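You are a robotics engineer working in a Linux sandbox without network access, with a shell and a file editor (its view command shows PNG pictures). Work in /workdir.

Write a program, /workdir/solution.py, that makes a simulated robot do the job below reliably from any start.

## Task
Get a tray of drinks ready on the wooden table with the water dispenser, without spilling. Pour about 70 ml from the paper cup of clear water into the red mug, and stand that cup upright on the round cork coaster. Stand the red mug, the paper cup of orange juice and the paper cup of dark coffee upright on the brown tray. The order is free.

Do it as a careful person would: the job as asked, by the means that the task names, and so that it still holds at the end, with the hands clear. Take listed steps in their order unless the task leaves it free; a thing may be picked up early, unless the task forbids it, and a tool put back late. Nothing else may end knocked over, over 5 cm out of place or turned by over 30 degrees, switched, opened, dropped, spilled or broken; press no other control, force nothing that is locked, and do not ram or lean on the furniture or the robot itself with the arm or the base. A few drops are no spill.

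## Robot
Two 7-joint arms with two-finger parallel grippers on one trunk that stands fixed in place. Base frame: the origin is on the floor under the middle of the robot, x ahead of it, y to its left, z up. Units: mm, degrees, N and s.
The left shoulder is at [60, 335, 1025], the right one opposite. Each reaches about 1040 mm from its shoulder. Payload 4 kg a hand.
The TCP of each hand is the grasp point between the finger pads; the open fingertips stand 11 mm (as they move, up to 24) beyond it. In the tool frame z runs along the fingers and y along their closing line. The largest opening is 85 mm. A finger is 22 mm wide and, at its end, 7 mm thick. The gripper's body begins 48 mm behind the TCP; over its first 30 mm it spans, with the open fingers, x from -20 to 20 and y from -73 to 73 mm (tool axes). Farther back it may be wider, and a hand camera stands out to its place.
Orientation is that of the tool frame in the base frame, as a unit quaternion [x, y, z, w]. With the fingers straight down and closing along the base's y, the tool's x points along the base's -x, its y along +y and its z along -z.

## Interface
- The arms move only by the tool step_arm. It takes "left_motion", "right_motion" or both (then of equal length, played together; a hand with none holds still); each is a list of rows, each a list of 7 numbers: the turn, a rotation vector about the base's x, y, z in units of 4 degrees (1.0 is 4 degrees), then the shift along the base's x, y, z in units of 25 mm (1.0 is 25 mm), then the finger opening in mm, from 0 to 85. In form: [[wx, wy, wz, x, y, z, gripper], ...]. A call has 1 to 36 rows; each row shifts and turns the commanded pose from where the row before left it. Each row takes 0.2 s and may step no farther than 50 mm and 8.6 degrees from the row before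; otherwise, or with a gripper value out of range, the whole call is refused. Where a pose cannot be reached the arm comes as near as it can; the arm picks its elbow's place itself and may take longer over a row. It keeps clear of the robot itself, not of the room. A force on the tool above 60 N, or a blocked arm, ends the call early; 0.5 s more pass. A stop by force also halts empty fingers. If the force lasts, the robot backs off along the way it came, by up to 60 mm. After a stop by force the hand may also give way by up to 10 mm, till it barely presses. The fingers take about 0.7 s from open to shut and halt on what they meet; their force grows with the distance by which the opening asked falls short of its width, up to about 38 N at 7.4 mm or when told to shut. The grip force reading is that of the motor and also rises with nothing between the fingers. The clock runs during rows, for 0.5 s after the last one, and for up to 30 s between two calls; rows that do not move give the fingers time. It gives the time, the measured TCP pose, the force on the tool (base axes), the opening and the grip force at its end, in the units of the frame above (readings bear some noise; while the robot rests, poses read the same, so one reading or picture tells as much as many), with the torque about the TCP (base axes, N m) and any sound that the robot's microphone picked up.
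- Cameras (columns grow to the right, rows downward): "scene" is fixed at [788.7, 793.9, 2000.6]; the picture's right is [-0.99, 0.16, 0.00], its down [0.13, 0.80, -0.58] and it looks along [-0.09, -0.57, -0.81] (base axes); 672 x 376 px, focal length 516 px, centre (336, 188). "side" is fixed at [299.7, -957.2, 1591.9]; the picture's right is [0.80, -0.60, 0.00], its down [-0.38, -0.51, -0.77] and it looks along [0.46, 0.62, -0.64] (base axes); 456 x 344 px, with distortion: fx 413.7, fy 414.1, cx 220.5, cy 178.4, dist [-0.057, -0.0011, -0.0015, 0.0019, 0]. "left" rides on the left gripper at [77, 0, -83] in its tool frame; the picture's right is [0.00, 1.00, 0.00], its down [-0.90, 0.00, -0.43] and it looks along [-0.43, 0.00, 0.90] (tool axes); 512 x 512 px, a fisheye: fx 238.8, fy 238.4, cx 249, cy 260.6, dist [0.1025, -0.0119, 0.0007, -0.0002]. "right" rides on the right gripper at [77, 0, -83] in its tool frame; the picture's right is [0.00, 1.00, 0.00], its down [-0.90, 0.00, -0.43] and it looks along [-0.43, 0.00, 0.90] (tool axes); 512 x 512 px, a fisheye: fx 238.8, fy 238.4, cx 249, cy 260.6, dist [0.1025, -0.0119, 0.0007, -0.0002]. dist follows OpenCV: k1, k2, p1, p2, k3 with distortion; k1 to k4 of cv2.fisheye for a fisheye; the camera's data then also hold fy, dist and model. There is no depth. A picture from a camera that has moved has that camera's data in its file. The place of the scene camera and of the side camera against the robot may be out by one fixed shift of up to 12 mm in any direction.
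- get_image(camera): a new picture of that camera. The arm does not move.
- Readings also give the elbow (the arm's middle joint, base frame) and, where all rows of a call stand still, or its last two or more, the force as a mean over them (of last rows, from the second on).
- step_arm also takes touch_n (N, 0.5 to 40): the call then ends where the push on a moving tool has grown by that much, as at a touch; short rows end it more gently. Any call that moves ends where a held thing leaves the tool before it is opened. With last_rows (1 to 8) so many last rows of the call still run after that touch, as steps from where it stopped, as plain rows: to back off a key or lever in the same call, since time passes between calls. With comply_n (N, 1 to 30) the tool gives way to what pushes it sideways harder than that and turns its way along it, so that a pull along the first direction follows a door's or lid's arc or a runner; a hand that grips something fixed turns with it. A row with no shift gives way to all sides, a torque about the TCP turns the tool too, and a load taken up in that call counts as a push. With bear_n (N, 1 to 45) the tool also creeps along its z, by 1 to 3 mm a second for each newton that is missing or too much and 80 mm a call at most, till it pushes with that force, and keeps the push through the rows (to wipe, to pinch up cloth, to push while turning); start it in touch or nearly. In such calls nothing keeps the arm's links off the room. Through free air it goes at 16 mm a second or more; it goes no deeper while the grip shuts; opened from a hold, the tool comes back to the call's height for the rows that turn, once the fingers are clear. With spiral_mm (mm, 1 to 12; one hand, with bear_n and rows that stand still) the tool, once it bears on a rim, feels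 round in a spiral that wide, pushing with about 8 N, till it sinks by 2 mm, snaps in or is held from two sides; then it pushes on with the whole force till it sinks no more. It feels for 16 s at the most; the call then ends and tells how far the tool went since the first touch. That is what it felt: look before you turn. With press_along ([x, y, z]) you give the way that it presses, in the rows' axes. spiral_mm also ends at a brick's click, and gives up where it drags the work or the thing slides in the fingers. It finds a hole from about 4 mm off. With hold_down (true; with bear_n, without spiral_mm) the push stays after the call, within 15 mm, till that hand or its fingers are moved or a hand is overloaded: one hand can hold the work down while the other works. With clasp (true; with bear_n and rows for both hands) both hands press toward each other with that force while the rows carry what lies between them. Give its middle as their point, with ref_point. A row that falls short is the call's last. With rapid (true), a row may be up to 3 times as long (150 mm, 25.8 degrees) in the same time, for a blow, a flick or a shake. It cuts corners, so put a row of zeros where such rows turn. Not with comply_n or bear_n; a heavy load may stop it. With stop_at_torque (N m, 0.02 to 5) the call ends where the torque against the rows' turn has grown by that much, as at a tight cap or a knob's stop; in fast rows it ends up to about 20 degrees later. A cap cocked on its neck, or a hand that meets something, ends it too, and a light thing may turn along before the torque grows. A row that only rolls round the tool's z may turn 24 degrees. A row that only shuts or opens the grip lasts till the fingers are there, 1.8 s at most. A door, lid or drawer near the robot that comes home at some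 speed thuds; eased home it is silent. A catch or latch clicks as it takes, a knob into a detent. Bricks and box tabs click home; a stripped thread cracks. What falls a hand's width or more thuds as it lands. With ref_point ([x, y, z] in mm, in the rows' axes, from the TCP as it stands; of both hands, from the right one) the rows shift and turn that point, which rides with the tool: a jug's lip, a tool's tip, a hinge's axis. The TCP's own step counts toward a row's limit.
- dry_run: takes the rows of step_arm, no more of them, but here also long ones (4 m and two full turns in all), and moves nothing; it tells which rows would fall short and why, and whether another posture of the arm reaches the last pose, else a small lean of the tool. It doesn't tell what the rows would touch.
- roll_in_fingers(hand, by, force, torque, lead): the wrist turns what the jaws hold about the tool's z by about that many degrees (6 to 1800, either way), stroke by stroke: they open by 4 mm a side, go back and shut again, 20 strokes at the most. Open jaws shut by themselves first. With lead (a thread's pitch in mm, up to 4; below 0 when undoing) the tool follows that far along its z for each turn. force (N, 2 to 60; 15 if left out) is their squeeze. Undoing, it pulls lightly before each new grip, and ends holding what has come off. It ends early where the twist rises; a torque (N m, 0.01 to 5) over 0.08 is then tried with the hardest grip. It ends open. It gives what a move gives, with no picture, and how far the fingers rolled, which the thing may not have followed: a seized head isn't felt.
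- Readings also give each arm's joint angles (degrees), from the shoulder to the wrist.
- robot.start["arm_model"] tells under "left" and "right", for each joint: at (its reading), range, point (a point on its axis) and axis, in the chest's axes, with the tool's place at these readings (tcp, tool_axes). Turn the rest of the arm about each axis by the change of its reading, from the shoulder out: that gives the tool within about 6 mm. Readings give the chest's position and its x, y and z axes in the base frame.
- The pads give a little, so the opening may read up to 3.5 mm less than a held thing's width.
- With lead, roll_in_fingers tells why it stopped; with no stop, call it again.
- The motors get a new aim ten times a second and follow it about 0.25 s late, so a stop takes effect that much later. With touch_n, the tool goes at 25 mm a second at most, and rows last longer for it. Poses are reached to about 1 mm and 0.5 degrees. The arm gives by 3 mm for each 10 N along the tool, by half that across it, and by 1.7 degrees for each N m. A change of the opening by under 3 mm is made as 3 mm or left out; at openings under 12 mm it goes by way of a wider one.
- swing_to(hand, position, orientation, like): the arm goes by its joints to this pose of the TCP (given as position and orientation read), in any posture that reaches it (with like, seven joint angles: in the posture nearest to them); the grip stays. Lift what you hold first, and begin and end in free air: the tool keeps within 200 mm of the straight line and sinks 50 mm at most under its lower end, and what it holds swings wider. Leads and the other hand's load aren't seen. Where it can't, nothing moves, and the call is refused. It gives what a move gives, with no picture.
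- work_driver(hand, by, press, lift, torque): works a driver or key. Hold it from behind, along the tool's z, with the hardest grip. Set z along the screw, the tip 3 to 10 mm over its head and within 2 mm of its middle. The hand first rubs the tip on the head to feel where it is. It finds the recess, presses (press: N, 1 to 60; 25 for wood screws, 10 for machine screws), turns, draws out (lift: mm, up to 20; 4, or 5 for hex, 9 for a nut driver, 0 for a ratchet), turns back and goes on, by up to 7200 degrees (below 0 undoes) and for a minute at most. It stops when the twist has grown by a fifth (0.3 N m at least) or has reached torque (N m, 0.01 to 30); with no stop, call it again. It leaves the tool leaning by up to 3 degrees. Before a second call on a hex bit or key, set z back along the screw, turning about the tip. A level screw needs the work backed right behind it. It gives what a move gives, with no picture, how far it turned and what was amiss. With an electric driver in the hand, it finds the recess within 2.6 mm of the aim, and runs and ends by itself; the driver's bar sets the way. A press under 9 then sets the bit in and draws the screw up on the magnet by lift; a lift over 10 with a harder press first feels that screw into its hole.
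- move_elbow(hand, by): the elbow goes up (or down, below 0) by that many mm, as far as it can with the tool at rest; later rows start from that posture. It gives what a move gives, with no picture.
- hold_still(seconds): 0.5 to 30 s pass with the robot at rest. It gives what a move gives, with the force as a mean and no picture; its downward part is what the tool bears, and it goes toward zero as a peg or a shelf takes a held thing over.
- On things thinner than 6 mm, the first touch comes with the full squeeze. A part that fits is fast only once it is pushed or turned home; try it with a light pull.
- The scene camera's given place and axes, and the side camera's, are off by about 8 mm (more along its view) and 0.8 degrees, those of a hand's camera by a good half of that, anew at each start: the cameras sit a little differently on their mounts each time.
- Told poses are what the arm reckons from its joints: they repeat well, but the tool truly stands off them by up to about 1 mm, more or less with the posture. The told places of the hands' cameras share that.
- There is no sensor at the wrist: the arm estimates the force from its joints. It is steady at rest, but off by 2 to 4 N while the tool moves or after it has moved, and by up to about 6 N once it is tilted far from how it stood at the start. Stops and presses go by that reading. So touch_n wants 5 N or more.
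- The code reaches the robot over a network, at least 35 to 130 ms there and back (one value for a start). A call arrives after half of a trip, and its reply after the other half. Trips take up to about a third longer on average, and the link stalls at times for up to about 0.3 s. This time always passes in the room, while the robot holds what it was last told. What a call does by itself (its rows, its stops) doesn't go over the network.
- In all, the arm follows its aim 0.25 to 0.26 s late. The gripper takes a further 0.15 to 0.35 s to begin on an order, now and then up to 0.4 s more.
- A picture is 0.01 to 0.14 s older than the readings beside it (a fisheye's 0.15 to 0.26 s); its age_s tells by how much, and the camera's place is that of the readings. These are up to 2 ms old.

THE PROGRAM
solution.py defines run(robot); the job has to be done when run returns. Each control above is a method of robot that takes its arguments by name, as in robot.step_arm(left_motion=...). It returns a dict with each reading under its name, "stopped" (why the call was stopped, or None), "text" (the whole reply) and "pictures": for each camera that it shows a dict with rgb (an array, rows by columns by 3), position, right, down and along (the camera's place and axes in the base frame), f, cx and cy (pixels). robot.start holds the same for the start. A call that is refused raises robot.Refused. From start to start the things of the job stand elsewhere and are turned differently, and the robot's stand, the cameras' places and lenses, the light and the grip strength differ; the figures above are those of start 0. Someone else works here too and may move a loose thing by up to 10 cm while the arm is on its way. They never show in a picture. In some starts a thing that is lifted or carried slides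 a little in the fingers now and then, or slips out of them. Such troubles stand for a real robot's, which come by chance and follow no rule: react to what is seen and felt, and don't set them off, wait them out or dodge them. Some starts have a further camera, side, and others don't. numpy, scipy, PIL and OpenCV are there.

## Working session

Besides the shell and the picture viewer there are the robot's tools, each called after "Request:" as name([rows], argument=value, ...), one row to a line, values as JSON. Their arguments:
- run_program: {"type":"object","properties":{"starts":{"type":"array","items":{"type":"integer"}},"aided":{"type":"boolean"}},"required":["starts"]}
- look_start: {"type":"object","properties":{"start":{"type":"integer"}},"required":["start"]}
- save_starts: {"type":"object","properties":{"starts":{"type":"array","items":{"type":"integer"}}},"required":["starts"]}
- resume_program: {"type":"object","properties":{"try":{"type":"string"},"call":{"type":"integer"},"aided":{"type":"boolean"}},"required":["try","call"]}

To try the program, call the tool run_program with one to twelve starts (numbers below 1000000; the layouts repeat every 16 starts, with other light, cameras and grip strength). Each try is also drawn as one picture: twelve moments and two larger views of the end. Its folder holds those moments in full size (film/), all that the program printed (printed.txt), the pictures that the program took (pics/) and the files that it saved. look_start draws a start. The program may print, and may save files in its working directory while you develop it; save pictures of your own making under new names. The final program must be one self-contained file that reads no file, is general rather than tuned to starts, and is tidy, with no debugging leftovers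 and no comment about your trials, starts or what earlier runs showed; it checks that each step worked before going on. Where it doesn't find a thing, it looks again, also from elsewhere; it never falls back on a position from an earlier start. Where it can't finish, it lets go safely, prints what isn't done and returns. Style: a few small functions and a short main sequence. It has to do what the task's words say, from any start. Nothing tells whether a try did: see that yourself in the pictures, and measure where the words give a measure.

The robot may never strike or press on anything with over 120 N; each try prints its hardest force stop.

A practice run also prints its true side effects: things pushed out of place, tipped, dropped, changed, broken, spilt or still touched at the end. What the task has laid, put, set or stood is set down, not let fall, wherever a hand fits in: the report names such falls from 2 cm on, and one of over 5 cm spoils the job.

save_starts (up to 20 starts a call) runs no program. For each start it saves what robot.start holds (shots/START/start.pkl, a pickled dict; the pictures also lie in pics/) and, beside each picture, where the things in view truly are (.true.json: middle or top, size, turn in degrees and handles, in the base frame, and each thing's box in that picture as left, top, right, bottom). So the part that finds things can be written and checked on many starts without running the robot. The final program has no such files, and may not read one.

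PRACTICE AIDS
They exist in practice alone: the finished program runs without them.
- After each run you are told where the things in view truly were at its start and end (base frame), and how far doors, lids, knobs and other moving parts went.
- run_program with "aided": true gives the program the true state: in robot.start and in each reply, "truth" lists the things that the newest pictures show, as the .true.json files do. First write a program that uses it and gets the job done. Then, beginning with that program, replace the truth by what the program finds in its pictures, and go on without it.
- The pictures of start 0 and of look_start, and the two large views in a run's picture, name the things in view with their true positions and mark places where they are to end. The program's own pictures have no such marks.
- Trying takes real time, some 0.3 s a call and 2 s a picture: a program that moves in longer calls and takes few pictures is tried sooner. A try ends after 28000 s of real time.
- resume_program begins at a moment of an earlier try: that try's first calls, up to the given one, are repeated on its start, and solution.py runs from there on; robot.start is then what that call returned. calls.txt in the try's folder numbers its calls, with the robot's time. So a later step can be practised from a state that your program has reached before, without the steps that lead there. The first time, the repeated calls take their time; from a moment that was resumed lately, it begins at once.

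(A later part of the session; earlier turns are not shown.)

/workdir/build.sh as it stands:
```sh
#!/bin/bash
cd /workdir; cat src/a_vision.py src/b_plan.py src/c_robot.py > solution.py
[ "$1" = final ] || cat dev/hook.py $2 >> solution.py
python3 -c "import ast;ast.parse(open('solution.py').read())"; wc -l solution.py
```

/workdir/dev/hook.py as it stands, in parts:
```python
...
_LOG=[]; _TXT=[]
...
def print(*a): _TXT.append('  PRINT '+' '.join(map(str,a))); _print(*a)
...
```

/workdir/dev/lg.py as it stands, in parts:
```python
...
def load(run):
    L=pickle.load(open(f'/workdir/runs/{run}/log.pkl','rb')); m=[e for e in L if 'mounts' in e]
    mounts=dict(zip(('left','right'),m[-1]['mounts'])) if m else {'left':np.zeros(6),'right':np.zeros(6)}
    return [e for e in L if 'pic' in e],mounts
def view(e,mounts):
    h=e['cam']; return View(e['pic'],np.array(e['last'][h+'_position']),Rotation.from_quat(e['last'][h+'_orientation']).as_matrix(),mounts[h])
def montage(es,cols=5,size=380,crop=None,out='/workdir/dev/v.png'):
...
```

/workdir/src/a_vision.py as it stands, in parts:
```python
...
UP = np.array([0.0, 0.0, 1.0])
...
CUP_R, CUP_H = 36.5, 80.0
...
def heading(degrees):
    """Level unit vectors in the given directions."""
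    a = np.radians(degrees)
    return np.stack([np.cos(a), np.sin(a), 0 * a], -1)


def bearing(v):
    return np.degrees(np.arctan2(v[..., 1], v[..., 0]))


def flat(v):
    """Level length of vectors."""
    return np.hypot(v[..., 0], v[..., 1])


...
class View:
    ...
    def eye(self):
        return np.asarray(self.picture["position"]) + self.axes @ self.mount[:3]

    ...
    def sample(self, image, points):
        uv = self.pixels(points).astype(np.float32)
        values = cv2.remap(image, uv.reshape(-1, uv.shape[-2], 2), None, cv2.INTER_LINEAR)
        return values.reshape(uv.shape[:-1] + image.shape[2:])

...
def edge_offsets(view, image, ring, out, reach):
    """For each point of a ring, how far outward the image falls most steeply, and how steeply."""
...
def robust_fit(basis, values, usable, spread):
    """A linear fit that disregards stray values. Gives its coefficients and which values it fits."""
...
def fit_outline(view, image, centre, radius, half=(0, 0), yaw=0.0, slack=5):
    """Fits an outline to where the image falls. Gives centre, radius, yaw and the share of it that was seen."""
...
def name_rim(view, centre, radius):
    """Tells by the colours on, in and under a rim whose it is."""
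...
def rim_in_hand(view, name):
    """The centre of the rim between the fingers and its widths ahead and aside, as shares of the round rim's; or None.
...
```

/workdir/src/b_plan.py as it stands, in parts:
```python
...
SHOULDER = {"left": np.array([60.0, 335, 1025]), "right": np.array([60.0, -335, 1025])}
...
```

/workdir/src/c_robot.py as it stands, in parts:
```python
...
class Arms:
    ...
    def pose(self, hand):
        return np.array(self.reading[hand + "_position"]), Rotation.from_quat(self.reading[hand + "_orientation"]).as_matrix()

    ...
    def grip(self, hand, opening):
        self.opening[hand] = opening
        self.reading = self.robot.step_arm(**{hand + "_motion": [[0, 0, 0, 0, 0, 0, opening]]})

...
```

```bash
cd /workdir && cat > dev/inh.py <<'EOF'
import sys; sys.path[:0]=['dev']
exec(open('dev/lg.py').read().split("if __name__")[0])
def held_truth(e,v):
    c=[t for t in (e['truth'] or []) if t.get('size',[0])[0] in (70.0,) or 'mug' in t.get('name','')]
    c=[t for t in c if 'centre' in t and np.linalg.norm(np.array(t['centre'])-v.tcp)<70]
    return min(c,key=lambda t:np.linalg.norm(np.array(t['centre'])-v.tcp)) if c else None
if __name__=='__main__':
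  for run in sys.argv[1:]:
    E,m=load(run); print(run)
    for e in E[5:]:
        v=view(e,m); c=held_truth(e,v); h=e['cam']
        if c: print(e['n'],(np.array(c['centre'])-v.tcp)@v.axes,'tilt',c['tilt'],'hand %.0f'%np.degrees(np.arcsin(abs(v.axes[2,1]))),e['last'][h+'_finger_gap'],e['last'][h+'_gripper_force'],end=' | ')
    print()
EOF
python3 dev/inh.py 013_start3 013_start4 013_start5; grep -n "EXP\|stopped\|heard" runs/013_start5/log.txt | grep -v "^[0-9]*:     ! stopped" | cut -c1-250
```

```text
013_start3
34 [ 8.  -1.  10.8] tilt 0 hand 0 85.2 0.2 | 38 [ 7.9  0.5 11.2] tilt 0 hand 0 54.7 1.8 | 41 [ 8.8  0.5 12.5] tilt 0 hand 0 54.4 2.6 | 45 [ 8.9  0.2 11.4] tilt 0 hand 0 54.4 1.9 | 48 [ 8.2  0.3 12.5] tilt 0 hand 0 54.4 2.3 | 52 [ 7.8  0.2 12.4] tilt 44 hand 29 54.4 2.0 | 55 [ 7.9  0.2 12.4] tilt 44 hand 29 54.4 2.1 | 59 [ 8.5 -0.  12. ] tilt 0 hand 0 54.4 1.5 | 63 [ 8.  -0.5 12.2] tilt 50 hand 33 54.4 2.0 | 66 [ 8.  -0.5 12.2] tilt 50 hand 33 54.7 2.1 | 70 [ 8.5 -0.4 12.2] tilt 0 hand 0 54.4 1.7 | 74 [ 8.   0.4 11.8] tilt 56 hand 36 54.7 2.1 | 77 [ 8.   0.4 11.8] tilt 56 hand 36 54.7 2.3 | 81 [ 8.5 -0.1 12.3] tilt 1 hand 0 54.4 1.8 | 85 [ 7.7  0.  12.3] tilt 62 hand 39 54.7 1.9 | 88 [ 7.6 -0.  12.4] tilt 62 hand 39 54.7 1.9 | 92 [ 8.5  0.5 11.8] tilt 1 hand 0 54.7 2.0 | 96 [ 7.8  0.3 12.8] tilt 68 hand 41 54.7 2.0 | 99 [ 7.8  0.3 12.8] tilt 68 hand 41 54.7 1.8 | 103 [ 8.3  0.4 12.4] tilt 0 hand 0 54.7 1.7 | 107 [ 8.   0.1 12.3] tilt 1 hand 0 54.7 2.1 | 110 [ 8.1  0.3 12.3] tilt 1 hand 0 54.7 2.3 | 113 [ 8.5  0.4 11.8] tilt 0 hand 0 54.7 1.8 | 
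013_start4
33 [10.  -1.1  9.1] tilt 0 hand 0 85.2 0.0 | 37 [10.4 -0.4 10.1] tilt 0 hand 0 54.0 2.8 | 40 [10.3 -0.7  9.3] tilt 0 hand 0 54.0 2.8 | 44 [10.4 -0.2 10.1] tilt 0 hand 0 54.0 1.9 | 47 [ 9.9 -0.3 10.2] tilt 0 hand 0 54.0 2.1 | 51 [10.8  0.1  9.9] tilt 44 hand 30 54.0 2.6 | 54 [10.8  0.1  9.9] tilt 44 hand 30 54.0 2.5 | 58 [10.3 -0.4  9.8] tilt 0 hand 0 54.0 2.4 | 62 [10.7  0.4 10. ] tilt 50 hand 33 54.0 2.7 | 65 [9.9 0.  9.7] tilt 50 hand 33 54.0 2.4 | 69 [10.3 -0.5  9.2] tilt 0 hand 0 54.0 2.4 | 73 [10.5 -0.5  9.8] tilt 56 hand 36 54.0 2.7 | 76 [10.5 -0.5  9.8] tilt 56 hand 36 54.0 2.6 | 80 [10.5 -0.6  9.9] tilt 0 hand 0 54.0 2.7 | 84 [ 9.9 -0.   9. ] tilt 62 hand 38 54.0 2.8 | 87 [10.1 -0.6  9.7] tilt 62 hand 38 54.0 2.1 | 91 [10.1 -0.3 10.6] tilt 0 hand 0 54.0 2.5 | 95 [ 9.9 -0.4 10.2] tilt 68 hand 41 54.0 2.6 | 98 [ 9.8 -0.3 10.2] tilt 68 hand 41 54.0 3.3 | 102 [ 9.6 -0.2  9.7] tilt 0 hand 0 54.0 2.4 | 106 [10.4  0.1  9.8] tilt 0 hand 0 54.0 2.0 | 109 [10.2 -0.6 10.2] tilt 0 hand 0 54.0 2.9 | 112 [10.2 -0.7 10.1] tilt 0 hand 0 54.0 2.0 | 
013_start5
34 [ 7.9 -1.3 10.8] tilt 0 hand 0 85.1 0.1 | 38 [ 8.9 -0.5 11.7] tilt 1 hand 0 54.7 0.7 | 41 [ 1.3 -0.6 10.6] tilt 0 hand 0 58.9 8.8 | 44 [-24.2  -3.7  30.9] tilt 6 hand 0 55.2 4.0 | 48 [-24.3  -3.3  31.1] tilt 5 hand 0 55.2 3.8 | 51 [-26.5  -4.1  26.5] tilt 9 hand 0 55.2 3.6 | 55 [-24.4  -3.1  33.3] tilt 46 hand 30 55.2 4.0 | 58 [-24.4  -3.1  33.3] tilt 46 hand 30 55.2 3.6 | 62 [-26.7  -3.5  29.2] tilt 8 hand 0 55.2 3.8 | 66 [-24.6  -3.8  34.2] tilt 52 hand 33 55.2 4.1 | 69 [-24.6  -3.7  34.4] tilt 52 hand 33 55.2 4.5 | 73 [-26.4  -3.6  31.2] tilt 7 hand 0 55.2 3.7 | 77 [-25.3  -3.5  37.3] tilt 56 hand 36 55.2 4.3 | 80 [-25.3  -3.5  37.2] tilt 56 hand 36 55.2 3.8 | 84 [-28.5  -4.5  31.1] tilt 8 hand 0 55.2 3.7 |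 88 [-28.1  -3.1  31.4] tilt 69 hand 38 55.7 4.2 | 91 [-28.1  -3.1  31.4] tilt 69 hand 38 55.7 4.3 | 95 [-29.2  -4.4  29.6] tilt 10 hand 0 55.7 4.1 | 99 [-29.2  -3.7  30. ] tilt 78 hand 41 55.7 4.0 | 102 [-29.2  -3.7  30. ] tilt 78 hand 41 55.7 4.3 | 106 [-30.1  -4.8  28.7] tilt 11 hand 0 55.7 3.6 | 110 [-32.5  -4.2  16.5] tilt 32 hand 0 55.7 3.9 | 113 [-33.1  -4.1  16.2] tilt 32 hand 0 55.7 3.7 | 116 [-8.8 -2.9  8.4] tilt 83 hand 0 57.3 0.1 | 
39:39 80.4 step_arm left [852.1, 36.4, 795.6] F[-0.4, 0.2, -2.3] gap 55.2/1.2 q[21, 64, 2, 69, 8, -3, -9] stopped in row 1 (left hand): the held thing left the tool; the commanded pose is now the measured one ['_go:922', '_run:935']
41:EXP stop
53:EXP tilt 44 side -45
61:EXP tilt 50 side -45
69:EXP tilt 56 side -45
77:EXP tilt 62 side -45
85:EXP tilt 68 side -45
```

```bash
cd /workdir && sed -n 32,52p runs/013_start5/log.txt | cut -c1-200; grep -n "heard" runs/013_start5/log.txt; python3 dev/lg.py 013_start5 34 38 41 44 48 55 106 110 113 116
```

```text
  > note coffee[938.6 193.1 750. ] water[864.6  31.7 750. ] handle 176
32 73.3 step_arm left [852.1, 36.2, 790.8] F[0.2, 0.8, -0.4] gap 85.1/0.1 q[21, 64, 2, 69, 8, -3, -10]  ['_go:922', '_run:932']
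34 pic left ['_run:933', 'run:916']
  > inhand water (array([12.2, -4.5, 39.5]), [0.99, 1.0])
35 75.9 step_arm left [852.0, 36.3, 792.1] F[-1.5, 1.4, 1.5] gap 52.0/18.2 q[21, 64, 2, 69, 8, -3, -10]  ['grip:653', '_run:934']
38 pic left ['_run:934', 'run:916']
  > inhand water (array([12.9, -5.8, 39.8]), [0.91, 1.0])
39 80.4 step_arm left [852.1, 36.4, 795.6] F[-0.4, 0.2, -2.3] gap 55.2/1.2 q[21, 64, 2, 69, 8, -3, -9] stopped in row 1 (left hand): the held thing left the tool; the commanded pose is now the measure
     ! stopped in row 1 (left hand): the held thing left the tool; the commanded pose is now the measured one
EXP stop
41 pic left ['_go:923', '_run:935']
42 83.7 step_arm left [851.0, 36.2, 915.9] F[-0.8, 1.6, -2.5] gap 55.2/4.2 q[20, 53, -1, 68, 9, 9, -8]  ['_go:922', '_run:935']
44 pic left ['_run:935', 'run:916']
  > inhand water None
45 dry every row is in reach
46 87.8 step_arm left [691.1, 170.3, 989.9] F[0.0, 0.5, -2.8] gap 55.2/3.9 q[-21, 34, -39, 103, 17, 3, 9]  ['look_for:736', '_run:937']
48 pic left ['look_for:737', '_run:937']
  > note coffee[938.6 193.1 750. ] mug[ 722.4 -116.2  750. ] other mug[1102.   248.9  750. ] tray[ 721.3 -370.1  754. ] handle 176
49 92.3 step_arm left [738.5, -58.1, 916.3] F[0.2, 2.4, -1.4] gap 55.2/4.3 q[-8, 70, -64, 63, 28, 34, 42]  ['_go:922', '_run:939']
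51 pic left ['_run:939', 'run:916']
  > inhand water None
```

View /workdir/dev/v.png

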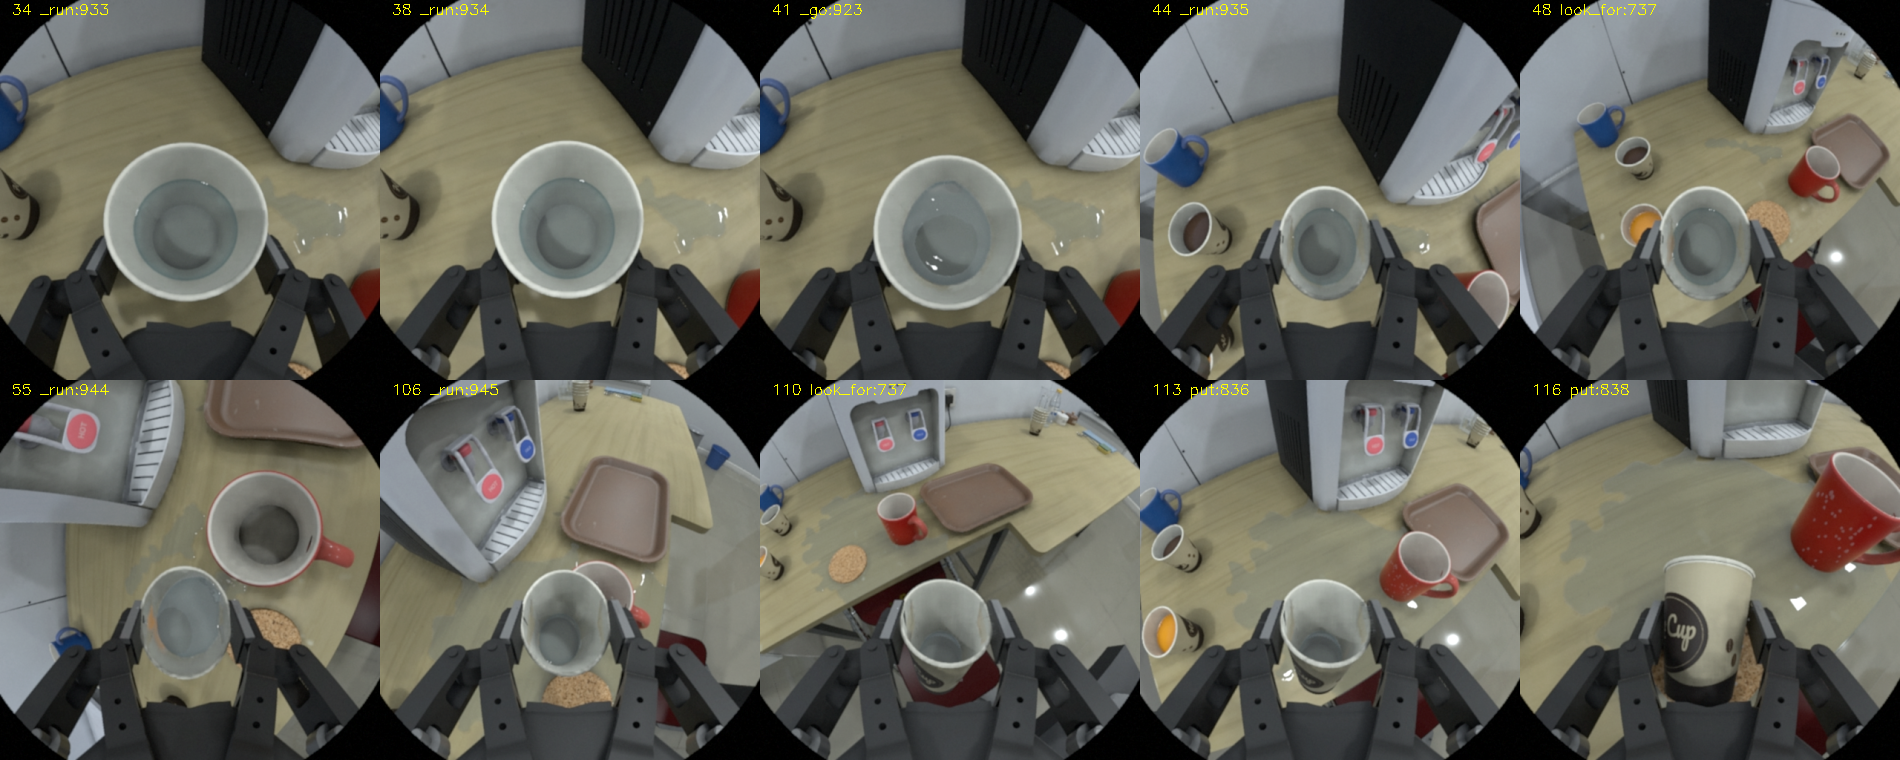

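```bash
cd /workdir
cat > dev/e_ts.py <<'EOF'

def _run(robot):
    R=robot._r; arms=Arms(robot); H="left"; out=[]
    for g in (54,54,54):
        r=R.step_arm(left_motion=[[0,0,0,0.01,0,0,g]]) if 0 else None
        r=R.step_arm(left_motion=[[0,0,0,0,0,0.02,70]]); R.hold_still(seconds=1)
        r=R.step_arm(left_motion=[[0,0,0,0,0,-0.02,g]]); t0=r["t"]
        ps=[R.get_image(camera=H)["pictures"][H] for i in range(22)]
        r2=R.hold_still(seconds=0.5)
        print(r[H+"_finger_gap"],r[H+"_gripper_force"],r["stopped"],r2["t"]-t0,r2[H+"_finger_gap"],r2[H+"_gripper_force"])
        out.append(ps)
    _LOG.append(out)
    arms.grip(H,85)
EOF
./build.sh dev dev/e_ts.py
```

```text
931 solution.py
```

Request:
resume_program(try="013_start5", call=34)

```text
start 5: the program ran to its end; ended at 99 s after 79 calls; force stops 0; side effects: none; picture: runs/014_start5/film.png
truly, at the start (base frame, mm): paper cup middle [865.0, 33.0, 790.0], turned 14.0 degrees; mug middle [705.0, -113.0, 797.0], turned 175.0 degrees; coaster top [692.0, 21.0, 756.0], turned -41.0 degrees; tray top [720.0, -370.0, 754.0], turned -90.0 degrees; paper cup middle [789.0, 231.0, 790.0], turned -149.0 degrees; paper cup middle [938.0, 194.0, 790.0], turned -123.0 degrees
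truly, at the end (base frame, mm): paper cup middle [868.0, 31.0, 790.0], turned 15.0 degrees; mug middle [705.0, -113.0, 797.0], turned 175.0 degrees; coaster top [692.0, 21.0, 756.0], turned -41.0 degrees; tray top [720.0, -370.0, 754.0], turned -90.0 degrees; paper cup middle [789.0, 231.0, 790.0], turned -149.0 degrees; paper cup middle [938.0, 194.0, 790.0], turned -123.0 degrees; coaster middle [692.0, 21.0, 753.0], turned -41.0 degrees; hot tap lever middle [893.0, -185.0, 913.0], turned to -0.0 degrees (shut 0.0, open 13.0); drip grille middle [897.0, -232.0, 776.0], turned -90.0 degrees; drip tray middle [896.0, -232.0, 767.0], turned -90.0 degrees; mug middle [1100.0, 232.0, 797.0], turned -90.0 degrees; cold tap lever middle [893.0, -279.0, 913.0], turned to -0.0 degrees (shut 0.0, open 13.0); water dispenser middle [1006.0, -232.0, 933.0], turned -90.0 degrees; serving tray middle [720.0, -370.0, 761.0], turned -90.0 degrees; folding chair middle [492.0, -59.0, 356.0], turned -90.0 degrees
truly, parts that move: hot tap lever turns from 0 (shut) to 13 (open) degrees: -0 at the start, -0 to -0 on the way, -0 at the end; cold tap lever turns from 0 (shut) to 13 (open) degrees: -0 at the start, -0 to -0 on the way, -0 at the end
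55.9 4.2 stopped in row 1 (left hand): the held thing left the tool; the commanded pose is now the measured one 2.8999999999999915 54.7 1.4
52.4 16.3 None 2.8999999999999915 54.7 0.6
54.1 2.1 None 2.9000000000000057 54.1 1.6
```

```bash
cd /workdir && cat runs/014_start5/log.txt | head -3 | cut -c1-100; sed -n 35,42p runs/014_start5/calls.txt; python3 - <<'EOF'
import pickle,numpy as np,cv2
L=pickle.load(open('runs/014_start5/log.pkl','rb'))[-1]
rows=[]
for ps in L:
    ims=[p['rgb'][:,:,::-1] for p in ps]
    k=lambda y:np.vstack([np.repeat(im[y-1:y+2,60:440].mean(0,keepdims=True),9,0) for im in ims])
    rows.append(np.hstack([k(300),k(420)]))
    rows.append(np.zeros((8,760,3)))
cv2.imwrite('dev/v.png',cv2.resize((255*(np.vstack(rows)/255)**.6).astype(np.uint8),None,fx=2,fy=1.3,interpolation=cv2.INTER_NEAREST))
EOF
```

```text
  PRINT 55.9 4.2 stopped in row 1 (left hand): the held thing left the tool; the commanded pose is n
  PRINT 52.4 16.3 None 2.8999999999999915 54.7 0.6
  PRINT 54.1 2.1 None 2.9000000000000057 54.1 1.6
35 75.6 s step_arm
36 77.2 s hold_still
37 79.2 s step_arm
38 79.3 s get_image
39 79.4 s get_image
40 79.5 s get_image
41 79.6 s get_image
42 79.7 s get_image
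```

View /workdir/dev/v.png

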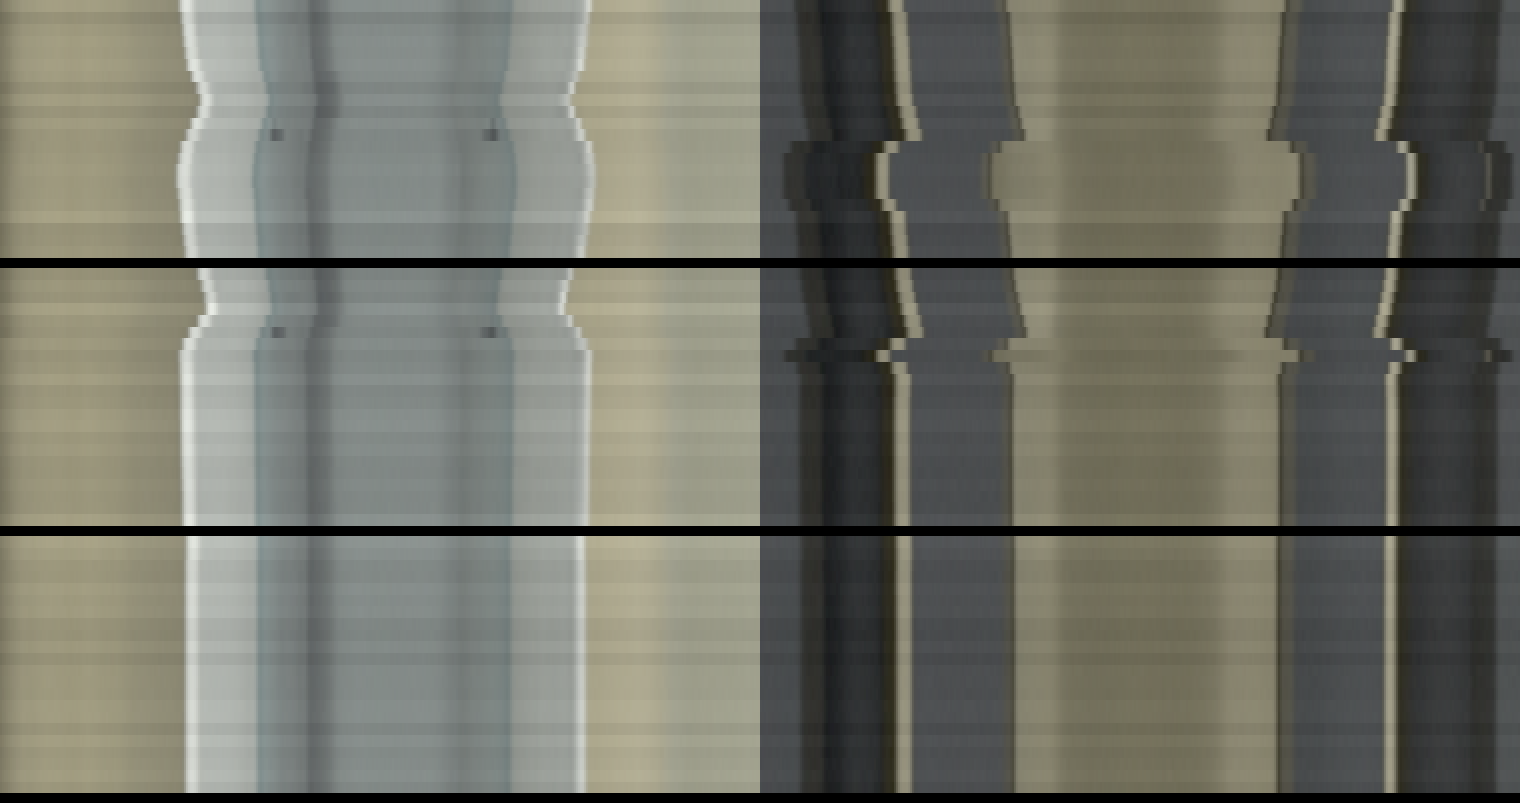

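```bash
cd /workdir && cat > dev/e_rec.py <<'EOF'

def _run(robot):
    R=robot._r; arms=Arms(robot); H="left"; ahead=heading(bearing(arms.pose(H)[1][:,1])+90)
    def rows(gs): return R.step_arm(left_motion=[[0,0,0,0,0,0.02*(-1)**i,g] for i,g in enumerate(gs)])
    def one(g): return R.step_arm(left_motion=[[0,0,0,0,0,0,g]])
    def steady():
        s=[]
        while len(s)<14 and (len(s)<4 or np.ptp([a for a,b in s[-4:]])>0.7):
            r=R.hold_still(seconds=0.5); s.append((r[H+"_finger_gap"],r[H+"_gripper_force"]))
        return '%.1f/%.1f%s'%(*np.mean(s[-3:],0),'*'*(len(s)-4>0))
    one(70); one(66); print('free',[ (g,one(g) and R.hold_still(seconds=0.8)[H+"_finger_gap"]) for g in (67,68,69,70,71,69.6,69,67.5,66,66)])
    rec={'R1':lambda:one(55),'R2':lambda:(one(52),_TXT.append(steady()),one(55)),'R3':lambda:(one(61),one(58),steady(),one(55)),'R4':lambda:rows([64,61,61,58,58,58,55,55]),'R5':lambda:rows([52,52,52,55]),'R6':lambda:rows([52,52,52,52,52,55])}
    out={k:[] for k in rec}
    for i in range(5):
        for k,f in rec.items():
            R.step_arm(left_motion=[[0,0,0,0,0,0,70]]); R.step_arm(left_motion=[[0,0,0,*(ahead*0.6/25),70]])
            f(); out[k].append(steady())
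    for k in out: print(k,' '.join(out[k]))
    arms.grip(H,85); print(rim_in_hand(arms.view(H),"water")[0]-arms.pose(H)[0])
EOF
./build.sh dev dev/e_rec.py
```

```text
937 solution.py
```

Request:
resume_program(try="013_start5", call=34)

```text
start 5: the program ran to its end; ended at 420 s after 292 calls; force stops 0; side effects: cup broken; picture: runs/015_start5/film.png
truly, at the start (base frame, mm): paper cup middle [865.0, 33.0, 790.0], turned 14.0 degrees; mug middle [705.0, -113.0, 797.0], turned 175.0 degrees; coaster top [692.0, 21.0, 756.0], turned -41.0 degrees; tray top [720.0, -370.0, 754.0], turned -90.0 degrees; paper cup middle [789.0, 231.0, 790.0], turned -149.0 degrees; paper cup middle [938.0, 194.0, 790.0], turned -123.0 degrees
truly, at the end (base frame, mm): paper cup middle [875.0, 30.0, 790.0], turned 18.0 degrees; mug middle [705.0, -113.0, 797.0], turned 175.0 degrees; coaster top [692.0, 21.0, 756.0], turned -41.0 degrees; tray top [720.0, -370.0, 754.0], turned -90.0 degrees; paper cup middle [789.0, 231.0, 790.0], turned -149.0 degrees; paper cup middle [938.0, 194.0, 790.0], turned -123.0 degrees; coaster middle [692.0, 21.0, 753.0], turned -41.0 degrees; hot tap lever middle [893.0, -185.0, 913.0], turned to -0.0 degrees (shut 0.0, open 13.0); drip grille middle [897.0, -232.0, 776.0], turned -90.0 degrees; drip tray middle [896.0, -232.0, 767.0], turned -90.0 degrees; mug middle [1100.0, 232.0, 797.0], turned -90.0 degrees; water dispenser middle [1006.0, -232.0, 933.0], turned -90.0 degrees; cold tap lever middle [893.0, -279.0, 913.0], turned to -0.0 degrees (shut 0.0, open 13.0); serving tray middle [720.0, -370.0, 761.0], turned -90.0 degrees; folding chair middle [492.0, -59.0, 356.0], turned -90.0 degrees
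truly, parts that move: hot tap lever turns from 0 (shut) to 13 (open) degrees: -0 at the start, -0 to -0 on the way, -0 at the end; cold tap lever turns from 0 (shut) to 13 (open) degrees: -0 at the start, -0 to -0 on the way, -0 at the end
free [(67, 66.5), (68, 69.2), (69, 69.2), (70, 69.2), (71, 72.5), (69.6, 69.2), (69, 69.2), (67.5, 69.2), (66, 66.5), (66, 66.5)]
R1 53.6/3.0 55.2/1.0 55.7/0.6 55.7/0.4 54.5/1.2
R2 55.7/0.7* 55.5/0.8 55.5/1.0* 55.9/0.5 55.9/0.9
R3 54.5/0.5 54.7/1.1 55.7/0.5 55.2/0.9 55.2/0.8
R4 55.7/0.5 54.7/1.0 55.7/0.6 55.4/0.6 55.7/1.2
R5 55.7/0.3 55.9/0.8 55.7/0.5 55.7/0.5 55.9/0.5
R6 55.7/0.4 55.7/0.7 55.2/0.6 55.2/0.4 55.9/0.4
[ 2.8 -2.6 42.9]
```

```bash
cd /workdir
cat > dev/e_rec.py <<'EOF'

def _run(robot):
    R=robot._r; arms=Arms(robot); H=min(SHOULDER,key=lambda h:arms.pose(h)[0][2]); ahead=heading(bearing(arms.pose(H)[1][:,1])+90); M=H+"_motion"
    S=[]
    def call(rows):
        t=S[-1]["t"] if S else 0; r=R.step_arm(**{M:rows}); r["d"]=r["t"]-t; S.append(r)
    def rows(gs): call([[0,0,0,0,0,0.02*(-1)**i,g] for i,g in enumerate(gs)])
    def one(g): call([[0,0,0,0,0,0,g]])
    def steady():
        s=[]
        while len(s)<14 and (len(s)<4 or np.ptp([a for a,b in s[-4:]])>0.7):
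            r=R.hold_still(seconds=0.5); s.append((r[H+"_finger_gap"],r[H+"_gripper_force"])); S.append(r)
        return '%.1f/%.1f'%(*np.mean(s[-4:],0),)
    rec={'85':(85,lambda:one(55)),'64':(64,lambda:one(55)),'steps':(64,lambda:(one(61),one(58),one(55))),'ramp':(64,lambda:rows([61,58,55,55])),'slow':(64,lambda:rows([61,61,58,58,55,55])),'slower':(64,lambda:rows([61,61,58,58,58,58,55,55]))}
    out={k:[] for k in rec}
    for i in range(6):
        for k,(g0,f) in rec.items():
            one(g0); one(g0); tcp=arms.pose(H)[0]
            if k=='85':
                arms.reading=S[-1]; v=arms.view(H); rim=rim_in_hand(v,"water")[0]; S.append(arms.reading)
                if i==0: ref=rim-v.tcp
                call([[0,0,0,*((rim-v.tcp-ref)*[1,1,0]/25),g0]])
            n=len(S); f(); t=steady()
            kick=any(r["stopped"] or r[H+"_gripper_force"]>6 or r[H+"_finger_gap"]<52.8 for r in S[n:]) or (k in('85','64','steps') and any(r.get("d",0)>1.95 for r in S[n:]))
            out[k].append(t+'K'*kick+'C'*any("crack" in r["text"] for r in S[n:]))
    for k in out: print(k,' '.join(out[k]))
    arms.grip(H,85)
EOF
./build.sh dev dev/e_rec.py; grep -n "inhand" -B1 runs/012_start0/log.txt | head -2 | cut -c1-80
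```

```text
945 solution.py
32-33 pic left ['_run:928', 'run:916']
33:  > inhand water (array([11.4, -9.1, 38.3]), [0.99, 1.0])
```

Request:
resume_program(try="013_start5", call=34)

```text
start 5: the program ran to its end; ended at 396 s after 284 calls; force stops 0; side effects: none; picture: runs/016_start5/film.png
truly, at the start (base frame, mm): paper cup middle [865.0, 33.0, 790.0], turned 14.0 degrees; mug middle [705.0, -113.0, 797.0], turned 175.0 degrees; coaster top [692.0, 21.0, 756.0], turned -41.0 degrees; tray top [720.0, -370.0, 754.0], turned -90.0 degrees; paper cup middle [789.0, 231.0, 790.0], turned -149.0 degrees; paper cup middle [938.0, 194.0, 790.0], turned -123.0 degrees
truly, at the end (base frame, mm): paper cup middle [879.0, 24.0, 790.0], turned 18.0 degrees; mug middle [705.0, -113.0, 797.0], turned 175.0 degrees; coaster top [692.0, 21.0, 756.0], turned -41.0 degrees; tray top [720.0, -370.0, 754.0], turned -90.0 degrees; paper cup middle [789.0, 231.0, 790.0], turned -149.0 degrees; paper cup middle [938.0, 194.0, 790.0], turned -123.0 degrees; coaster middle [692.0, 21.0, 753.0], turned -41.0 degrees; hot tap lever middle [893.0, -185.0, 913.0], turned to -0.0 degrees (shut 0.0, open 13.0); drip grille middle [897.0, -232.0, 776.0], turned -90.0 degrees; drip tray middle [896.0, -232.0, 767.0], turned -90.0 degrees; mug middle [1100.0, 232.0, 797.0], turned -90.0 degrees; cold tap lever middle [893.0, -279.0, 913.0], turned to -0.0 degrees (shut 0.0, open 13.0); water dispenser middle [1006.0, -232.0, 933.0], turned -90.0 degrees; serving tray middle [720.0, -370.0, 761.0], turned -90.0 degrees; folding chair middle [492.0, -59.0, 356.0], turned -90.0 degrees
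truly, parts that move: hot tap lever turns from 0 (shut) to 13 (open) degrees: -0 at the start, -0 to -0 on the way, -0 at the end; cold tap lever turns from 0 (shut) to 13 (open) degrees: -0 at the start, -0 to -0 on the way, -0 at the end
85 55.9/0.9K 54.7/1.3 55.9/0.9K 55.1/1.3 55.7/0.7K 54.7/1.2
64 54.7/1.5 55.4/1.6 55.2/1.0 55.7/1.1 55.7/0.7K 55.2/1.1
steps 55.7/0.8K 54.7/1.5 55.7/0.7K 54.7/1.0 55.7/0.6K 55.6/0.7K
ramp 55.2/1.2 55.7/0.8K 55.2/0.7K 54.5/1.2 55.2/0.8 54.7/0.9
slow 55.7/0.8K 54.5/1.3K 55.7/0.8K 54.5/1.4 54.7/0.9 54.7/0.8
slower 55.7/0.6K 55.2/0.9K 54.7/0.9 54.7/1.6 54.7/1.0 54.7/1.0
```

```bash
cd /workdir && python3 - <<'EOF'
import sys; sys.path[:0]=['dev']
exec(open('dev/lg.py').read().split("if __name__")[0])
E,m=load('013_start4')
ns=[33,47,58,69,80,91,102,112,51,62,65,76,87,98]
es=[e for e in E if e['n'] in ns]; es.sort(key=lambda e:ns.index(e['n'])); es+=[e for e in E if e['n']>121]
print([e['n'] for e in es])
montage(es,cols=6,size=320,crop=(96,100,416,420))
EOF
```

```text
[33, 47, 58, 69, 80, 91, 102, 112, 51, 62, 65, 76, 87, 98, 123, 127, 131]
```

View /workdir/dev/v.png

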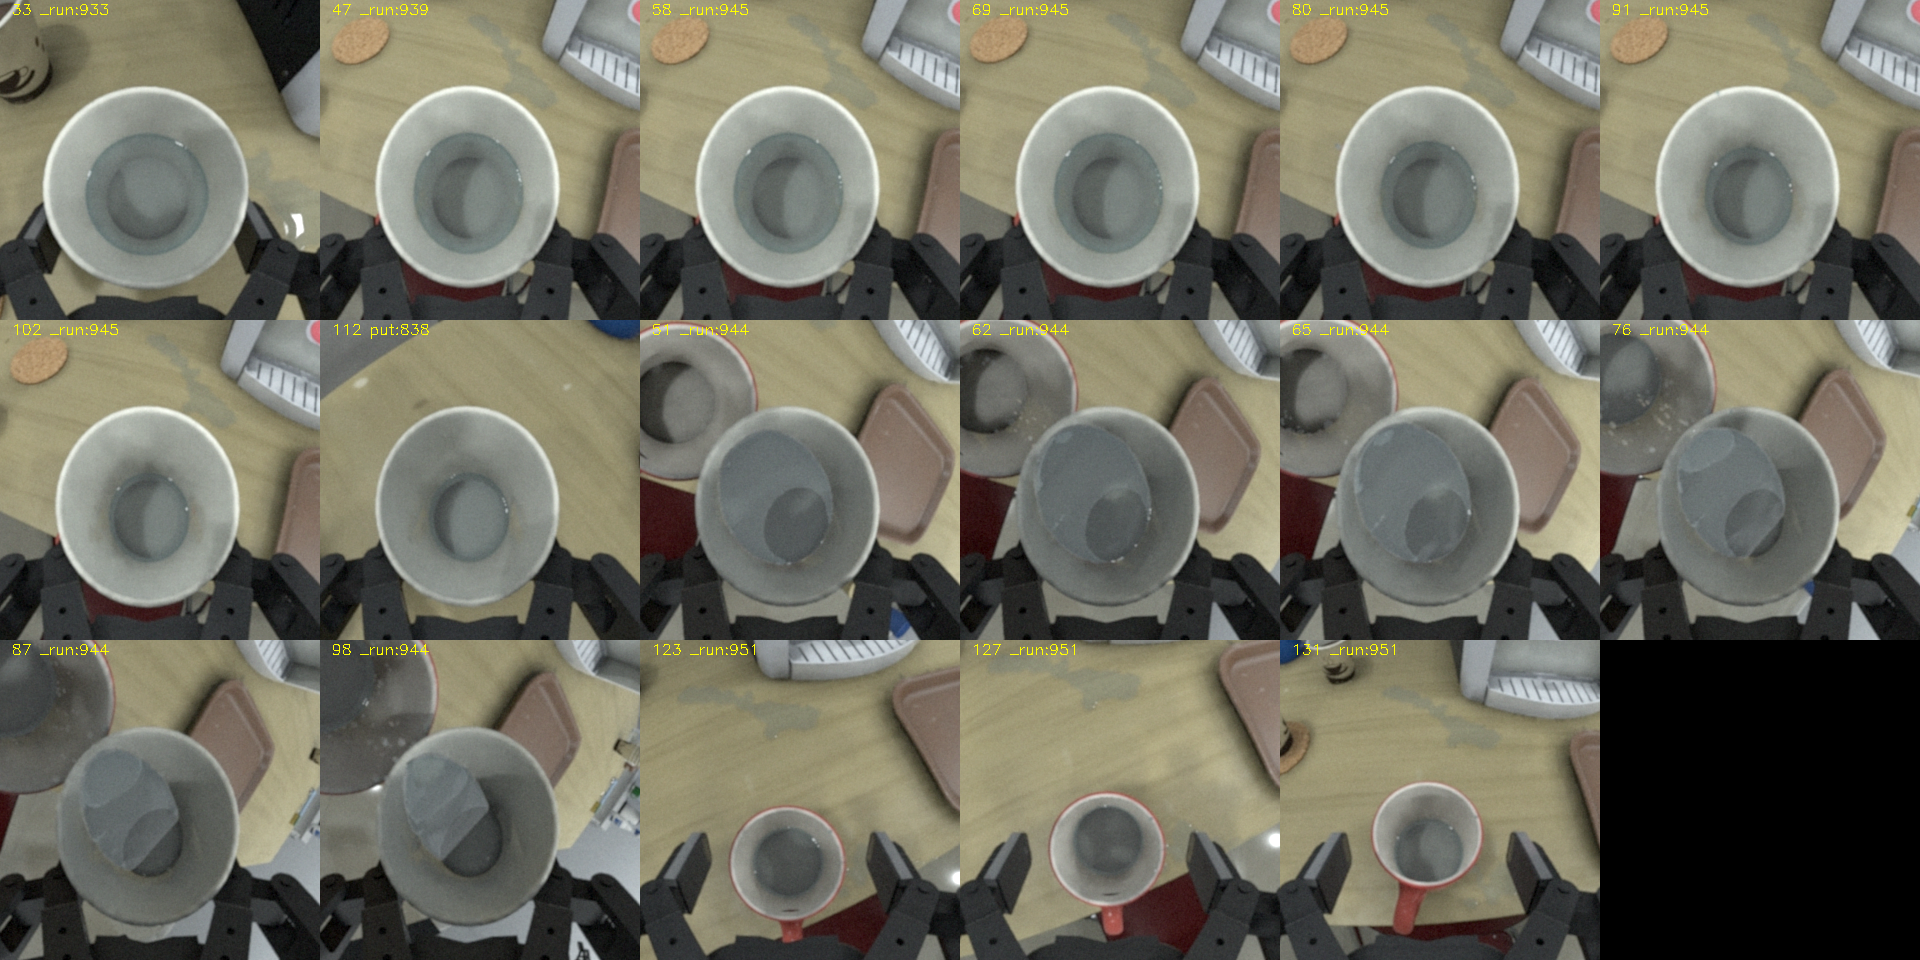

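```bash
cd /workdir && cat > dev/cone.py <<'EOF'
import sys,os; sys.path[:0]=['dev']
exec(open('dev/inh.py').read().split("if __name__")[0])
def circle(view,image,centre,radius,oval,aside,inside=None,reaches=(3,1.5,1),thr=0.01):
    a=np.radians(np.arange(0,360,4)); ways=np.array([np.cross(aside,-UP),aside]); parts=np.column_stack([np.cos(a),np.sin(a)])
    out=parts@ways; ring=(parts*[1,oval])@ways
    for reach in reaches:
        pts=centre+radius*ring
        off,fall=edge_offsets(view,image,pts,out,reach); good=fall>thr
        if inside: good&=inside(pts)
        if good.sum()<15: return None
        ch,fits=robust_fit(np.column_stack([out[:,:2],np.sum(out*ring,1)]),off,good,0.35)
        centre=centre+[*ch[:2],0]; radius+=ch[2]
    return centre,radius,fits.mean()
def measure(v,rim,oval,image,h0s=np.arange(10,76,1.)):
    aside=v.axes[:,1]; a=np.radians(np.arange(0,360,4)); ways=np.array([np.cross(aside,-UP),aside]); ring=(np.column_stack([np.cos(a),oval*np.sin(a)]))@ways
    def inside(p):
        q=v.eye+(p-v.eye)*(rim[2]-v.eye[2])/(p[...,2:]-v.eye[2])-rim
        return np.hypot(q@ways[0],q@ways[1]/oval)<31.5
    pts=lambda h,dr:rim+(33.5-0.1*h+dr)[:,None,None]*ring-h[:,None,None]*UP
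    sc=((v.sample(image,pts(h0s,-1.2))-v.sample(image,pts(h0s,1.2)))*inside(pts(h0s,1.2))).mean(1)
    h=h0s[sc.argmax()]
    r=circle(v,image,rim-h*UP,33.5-.1*h,oval,aside,inside)
    if r is None: return None
    c,rad,share=r
    d=(rim-v.eye)[:2]; k=(d@d)/((c-v.eye)[:2]@d)
    D=v.eye[2]-rim[2]
    return (D+h)*k-D,rad*k,share,np.hypot(*d),D,rad/(D+h)
if __name__=='__main__':
  for run in sys.argv[1:]:
    E,m=load(run)
    for e in E[5:]:
        v=view(e,m)
        if abs(v.axes[2,1])>.02: continue
        blue=v.colour[...,2]-v.colour[...,1]-0.25*v.colour[...,0]
        c=held_truth(e,v); out=[]
        if c and c['size'][2]==80:
            h=rim_in_hand(v,'water')
            if h: out=[('held',h[0],h[1],blue)]
        elif e['last'][e['cam']+'_finger_gap']>80:
            for t in e['truth']:
                if t.get('size',[0,0,0])[2]==80 and flat(np.array(t['centre'])-v.eye)<170:
                    rim,rad,_,sh=fit_outline(v,v.white,np.array(t['centre'])+40*UP,CUP_R); n=name_rim(v,rim,rad)
                    if sh>.7: out.append(('%s R%.1f'%(n,rad),rim,1,-v.colour[...,2] if n=='juice' else -v.colour[...,0] if n=='coffee' else blue))
        for n,rim,ov,im in out:
            r=measure(v,rim,ov,im)
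            if r: print(run[-9:],e['n'],n,'h %.1f r %.2f share %.2f d %.0f D %.0f r/D %.4f'%r)
EOF
python3 dev/cone.py 013_start3 013_start4 008_start0 012_start6 | grep -v "^8_start0.*held" | awk '!($1=="12_start6"||$1=="2_start6") || NR<0 || $2<40' | cut -c1-100
```

```text
Traceback (most recent call last):
  File "/workdir/dev/cone.py", line 2, in <module>
    exec(open('dev/inh.py').read().split("if __name__")[0])
    ~~~~^^^^^^^^^^^^^^^^^^^^^^^^^^^^^^^^^^^^^^^^^^^^^^^^^^^
  File "<string>", line 2
    exec(open('dev/lg.py').read().split("
                                        ^
SyntaxError: unterminated string literal (detected at line 2)
```

```bash
cd /workdir && cat >> dev/lg.py <<'EOF'
EOF
python3 - <<'EOF'
s=open('/workdir/dev/lg.py').read()
s=s.replace("if __name__","""def held_truth(e,v):
    c=[t for t in (e['truth'] or []) if t.get('size',[0,0,0])[2] in (80.0,95.0) and np.linalg.norm(np.array(t['centre'])-v.tcp)<70]
    return min(c,key=lambda t:np.linalg.norm(np.array(t['centre'])-v.tcp)) if c else None
if __name__""")
open('/workdir/dev/lg.py','w').write(s)
EOF
sed -i '2s/.*/from lg import */' dev/cone.py; python3 dev/cone.py 013_start3 013_start4 008_start0 | grep -v "^08_start0.*held" | cut -c1-100
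```

```text
Traceback (most recent call last):
  File "/workdir/dev/cone.py", line 35, in <module>
    c=held_truth(e,v); out=[]
  File "/workdir/dev/lg.py", line 21, in held_truth
    c=[t for t in (e['truth'] or []) if t.get('size',[0,0,0])[2] in (80.0,95.0) and np.linalg.norm(np.array(t['centre'])-v.tcp)<70]
                                        ~~~~~~~~~~~~~~~~~~~~~^^^
IndexError: list index out of range
```

```bash
cd /workdir && sed -i "s/t.get('size',\[0,0,0\])\[2\]/t.get('size',[0])[-1]/" dev/lg.py dev/cone.py; python3 dev/cone.py 013_start3 013_start4 008_start0 | grep -v "^08_start0.*held" | cut -c1-100
```

```text
Traceback (most recent call last):
  File "/workdir/dev/cone.py", line 35, in <module>
    c=held_truth(e,v); out=[]
  File "/workdir/dev/lg.py", line 21, in held_truth
    c=[t for t in (e['truth'] or []) if t.get('size',[0])[-1] in (80.0,95.0) and np.linalg.norm(np.array(t['centre'])-v.tcp)<70]
                                                                                                         ~^^^^^^^^^^
KeyError: 'centre'
```

```bash
cd /workdir && sed -i "s/if t.get('size',\[0\])\[-1\]/if 'centre' in t and t.get('size',[0])[-1]/" dev/lg.py dev/cone.py; python3 dev/cone.py 013_start3 013_start4 008_start0 | grep -v "^08_start0.*held" | cut -c1-100
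```

```text
13_start3 28 water R36.7 h 28.0 r 30.55 share 0.59 d 88 D 197 r/D 0.1359
13_start3 31 water R36.6 h 27.6 r 30.30 share 0.54 d 87 D 128 r/D 0.1953
13_start3 34 held h 28.3 r 30.58 share 0.98 d 31 D 71 r/D 0.3082
13_start3 38 held h 27.8 r 30.44 share 1.00 d 32 D 71 r/D 0.3082
13_start3 41 held h 27.9 r 30.40 share 1.00 d 32 D 71 r/D 0.3080
13_start3 45 held h 27.8 r 30.36 share 0.94 d 32 D 71 r/D 0.3076
13_start3 48 held h 27.6 r 30.27 share 0.98 d 32 D 71 r/D 0.3061
13_start3 59 held h 28.1 r 30.05 share 0.97 d 32 D 71 r/D 0.3032
13_start3 70 held h 33.4 r 29.42 share 1.00 d 32 D 71 r/D 0.2809
13_start3 81 held h 41.8 r 28.38 share 0.93 d 32 D 72 r/D 0.2502
13_start3 92 held h 51.9 r 27.59 share 0.97 d 32 D 72 r/D 0.2232
13_start3 103 held h 59.8 r 26.82 share 0.96 d 32 D 72 r/D 0.2040
13_start3 107 held h 56.9 r 25.90 share 0.91 d 32 D 71 r/D 0.2018
13_start3 110 held h 59.6 r 26.75 share 0.99 d 32 D 72 r/D 0.2035
13_start3 113 held h 58.3 r 26.55 share 0.94 d 32 D 71 r/D 0.2054
13_start3 117 water R36.6 h 59.1 r 26.91 share 0.43 d 89 D 128 r/D 0.1439
13_start3 120 water R36.7 h 58.5 r 26.86 share 0.54 d 89 D 196 r/D 0.1054
13_start4 27 water R36.7 h 32.8 r 29.62 share 0.67 d 70 D 205 r/D 0.1246
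13_start4 30 water R36.6 h 33.1 r 29.56 share 0.59 d 71 D 137 r/D 0.1743
13_start4 33 held h 33.2 r 29.65 share 0.97 d 14 D 80 r/D 0.2623
13_start4 37 held h 31.6 r 29.25 share 0.99 d 14 D 80 r/D 0.2624
13_start4 40 held h 32.6 r 29.44 share 0.98 d 14 D 80 r/D 0.2616
13_start4 44 held h 32.3 r 29.31 share 0.99 d 14 D 80 r/D 0.2601
13_start4 47 held h 31.3 r 29.07 share 0.98 d 15 D 80 r/D 0.2611
13_start4 58 held h 31.5 r 29.11 share 0.99 d 15 D 80 r/D 0.2605
13_start4 69 held h 31.9 r 29.03 share 0.99 d 14 D 80 r/D 0.2587
13_start4 80 held h 41.4 r 28.05 share 0.92 d 15 D 80 r/D 0.2304
13_start4 91 held h 49.0 r 27.13 share 0.97 d 15 D 80 r/D 0.2095
13_start4 102 held h 56.6 r 25.99 share 0.98 d 15 D 80 r/D 0.1899
13_start4 106 held h 54.6 r 25.55 share 0.99 d 15 D 80 r/D 0.1897
13_start4 109 held h 57.7 r 26.16 share 0.94 d 14 D 81 r/D 0.1892
13_start4 112 held h 56.4 r 26.00 share 0.96 d 14 D 80 r/D 0.1900
13_start4 116 water R36.5 h 59.0 r 26.64 share 0.54 d 71 D 136 r/D 0.1369
13_start4 116 juice R36.7 h 27.4 r 30.31 share 0.43 d 134 D 142 r/D 0.1794
13_start4 119 water R36.7 h 58.0 r 26.46 share 0.66 d 72 D 205 r/D 0.1007
08_start0 28 juice R36.7 h 31.3 r 30.02 share 0.59 d 92 D 216 r/D 0.1214
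08_start0 31 juice R36.5 h 31.1 r 31.65 share 0.52 d 89 D 146 r/D 0.1788
08_start0 54 juice R36.4 h 26.5 r 30.13 share 0.58 d 90 D 145 r/D 0.1753
08_start0 57 juice R36.8 h 28.9 r 30.14 share 0.60 d 90 D 215 r/D 0.1236
08_start0 63 coffee R36.4 h 28.8 r 30.71 share 0.62 d 70 D 218 r/D 0.1243
08_start0 66 coffee R36.3 h 26.2 r 30.69 share 0.58 d 71 D 149 r/D 0.1748
08_start0 85 coffee R36.2 h 29.9 r 31.40 share 0.54 d 73 D 149 r/D 0.1754
08_start0 88 coffee R36.4 h 30.0 r 30.73 share 0.61 d 73 D 218 r/D 0.1237
08_start0 95 coffee R36.5 h 31.2 r 30.42 share 0.64 d 70 D 219 r/D 0.1215
08_start0 98 coffee R36.2 h 30.4 r 31.64 share 0.52 d 71 D 150 r/D 0.1752
08_start0 121 coffee R36.5 h 26.6 r 30.54 share 0.59 d 71 D 150 r/D 0.1727
08_start0 124 coffee R36.7 h 27.7 r 30.10 share 0.67 d 71 D 219 r/D 0.1220
08_start0 157 water R36.6 h 33.4 r 29.61 share 0.60 d 90 D 215 r/D 0.1190
08_start0 160 water R36.4 h 33.8 r 29.56 share 0.56 d 91 D 146 r/D 0.1640
08_start0 212 water R36.4 h 33.2 r 29.44 share 0.56 d 91 D 145 r/D 0.1650
08_start0 215 water R36.6 h 33.5 r 29.55 share 0.60 d 93 D 215 r/D 0.1190
08_start0 245 coffee R36.9 h 26.1 r 30.09 share 0.44 d 154 D 165 r/D 0.1575
08_start0 248 mug R37.1 h 40.5 r 29.04 share 0.32 d 153 D 234 r/D 0.1059
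```

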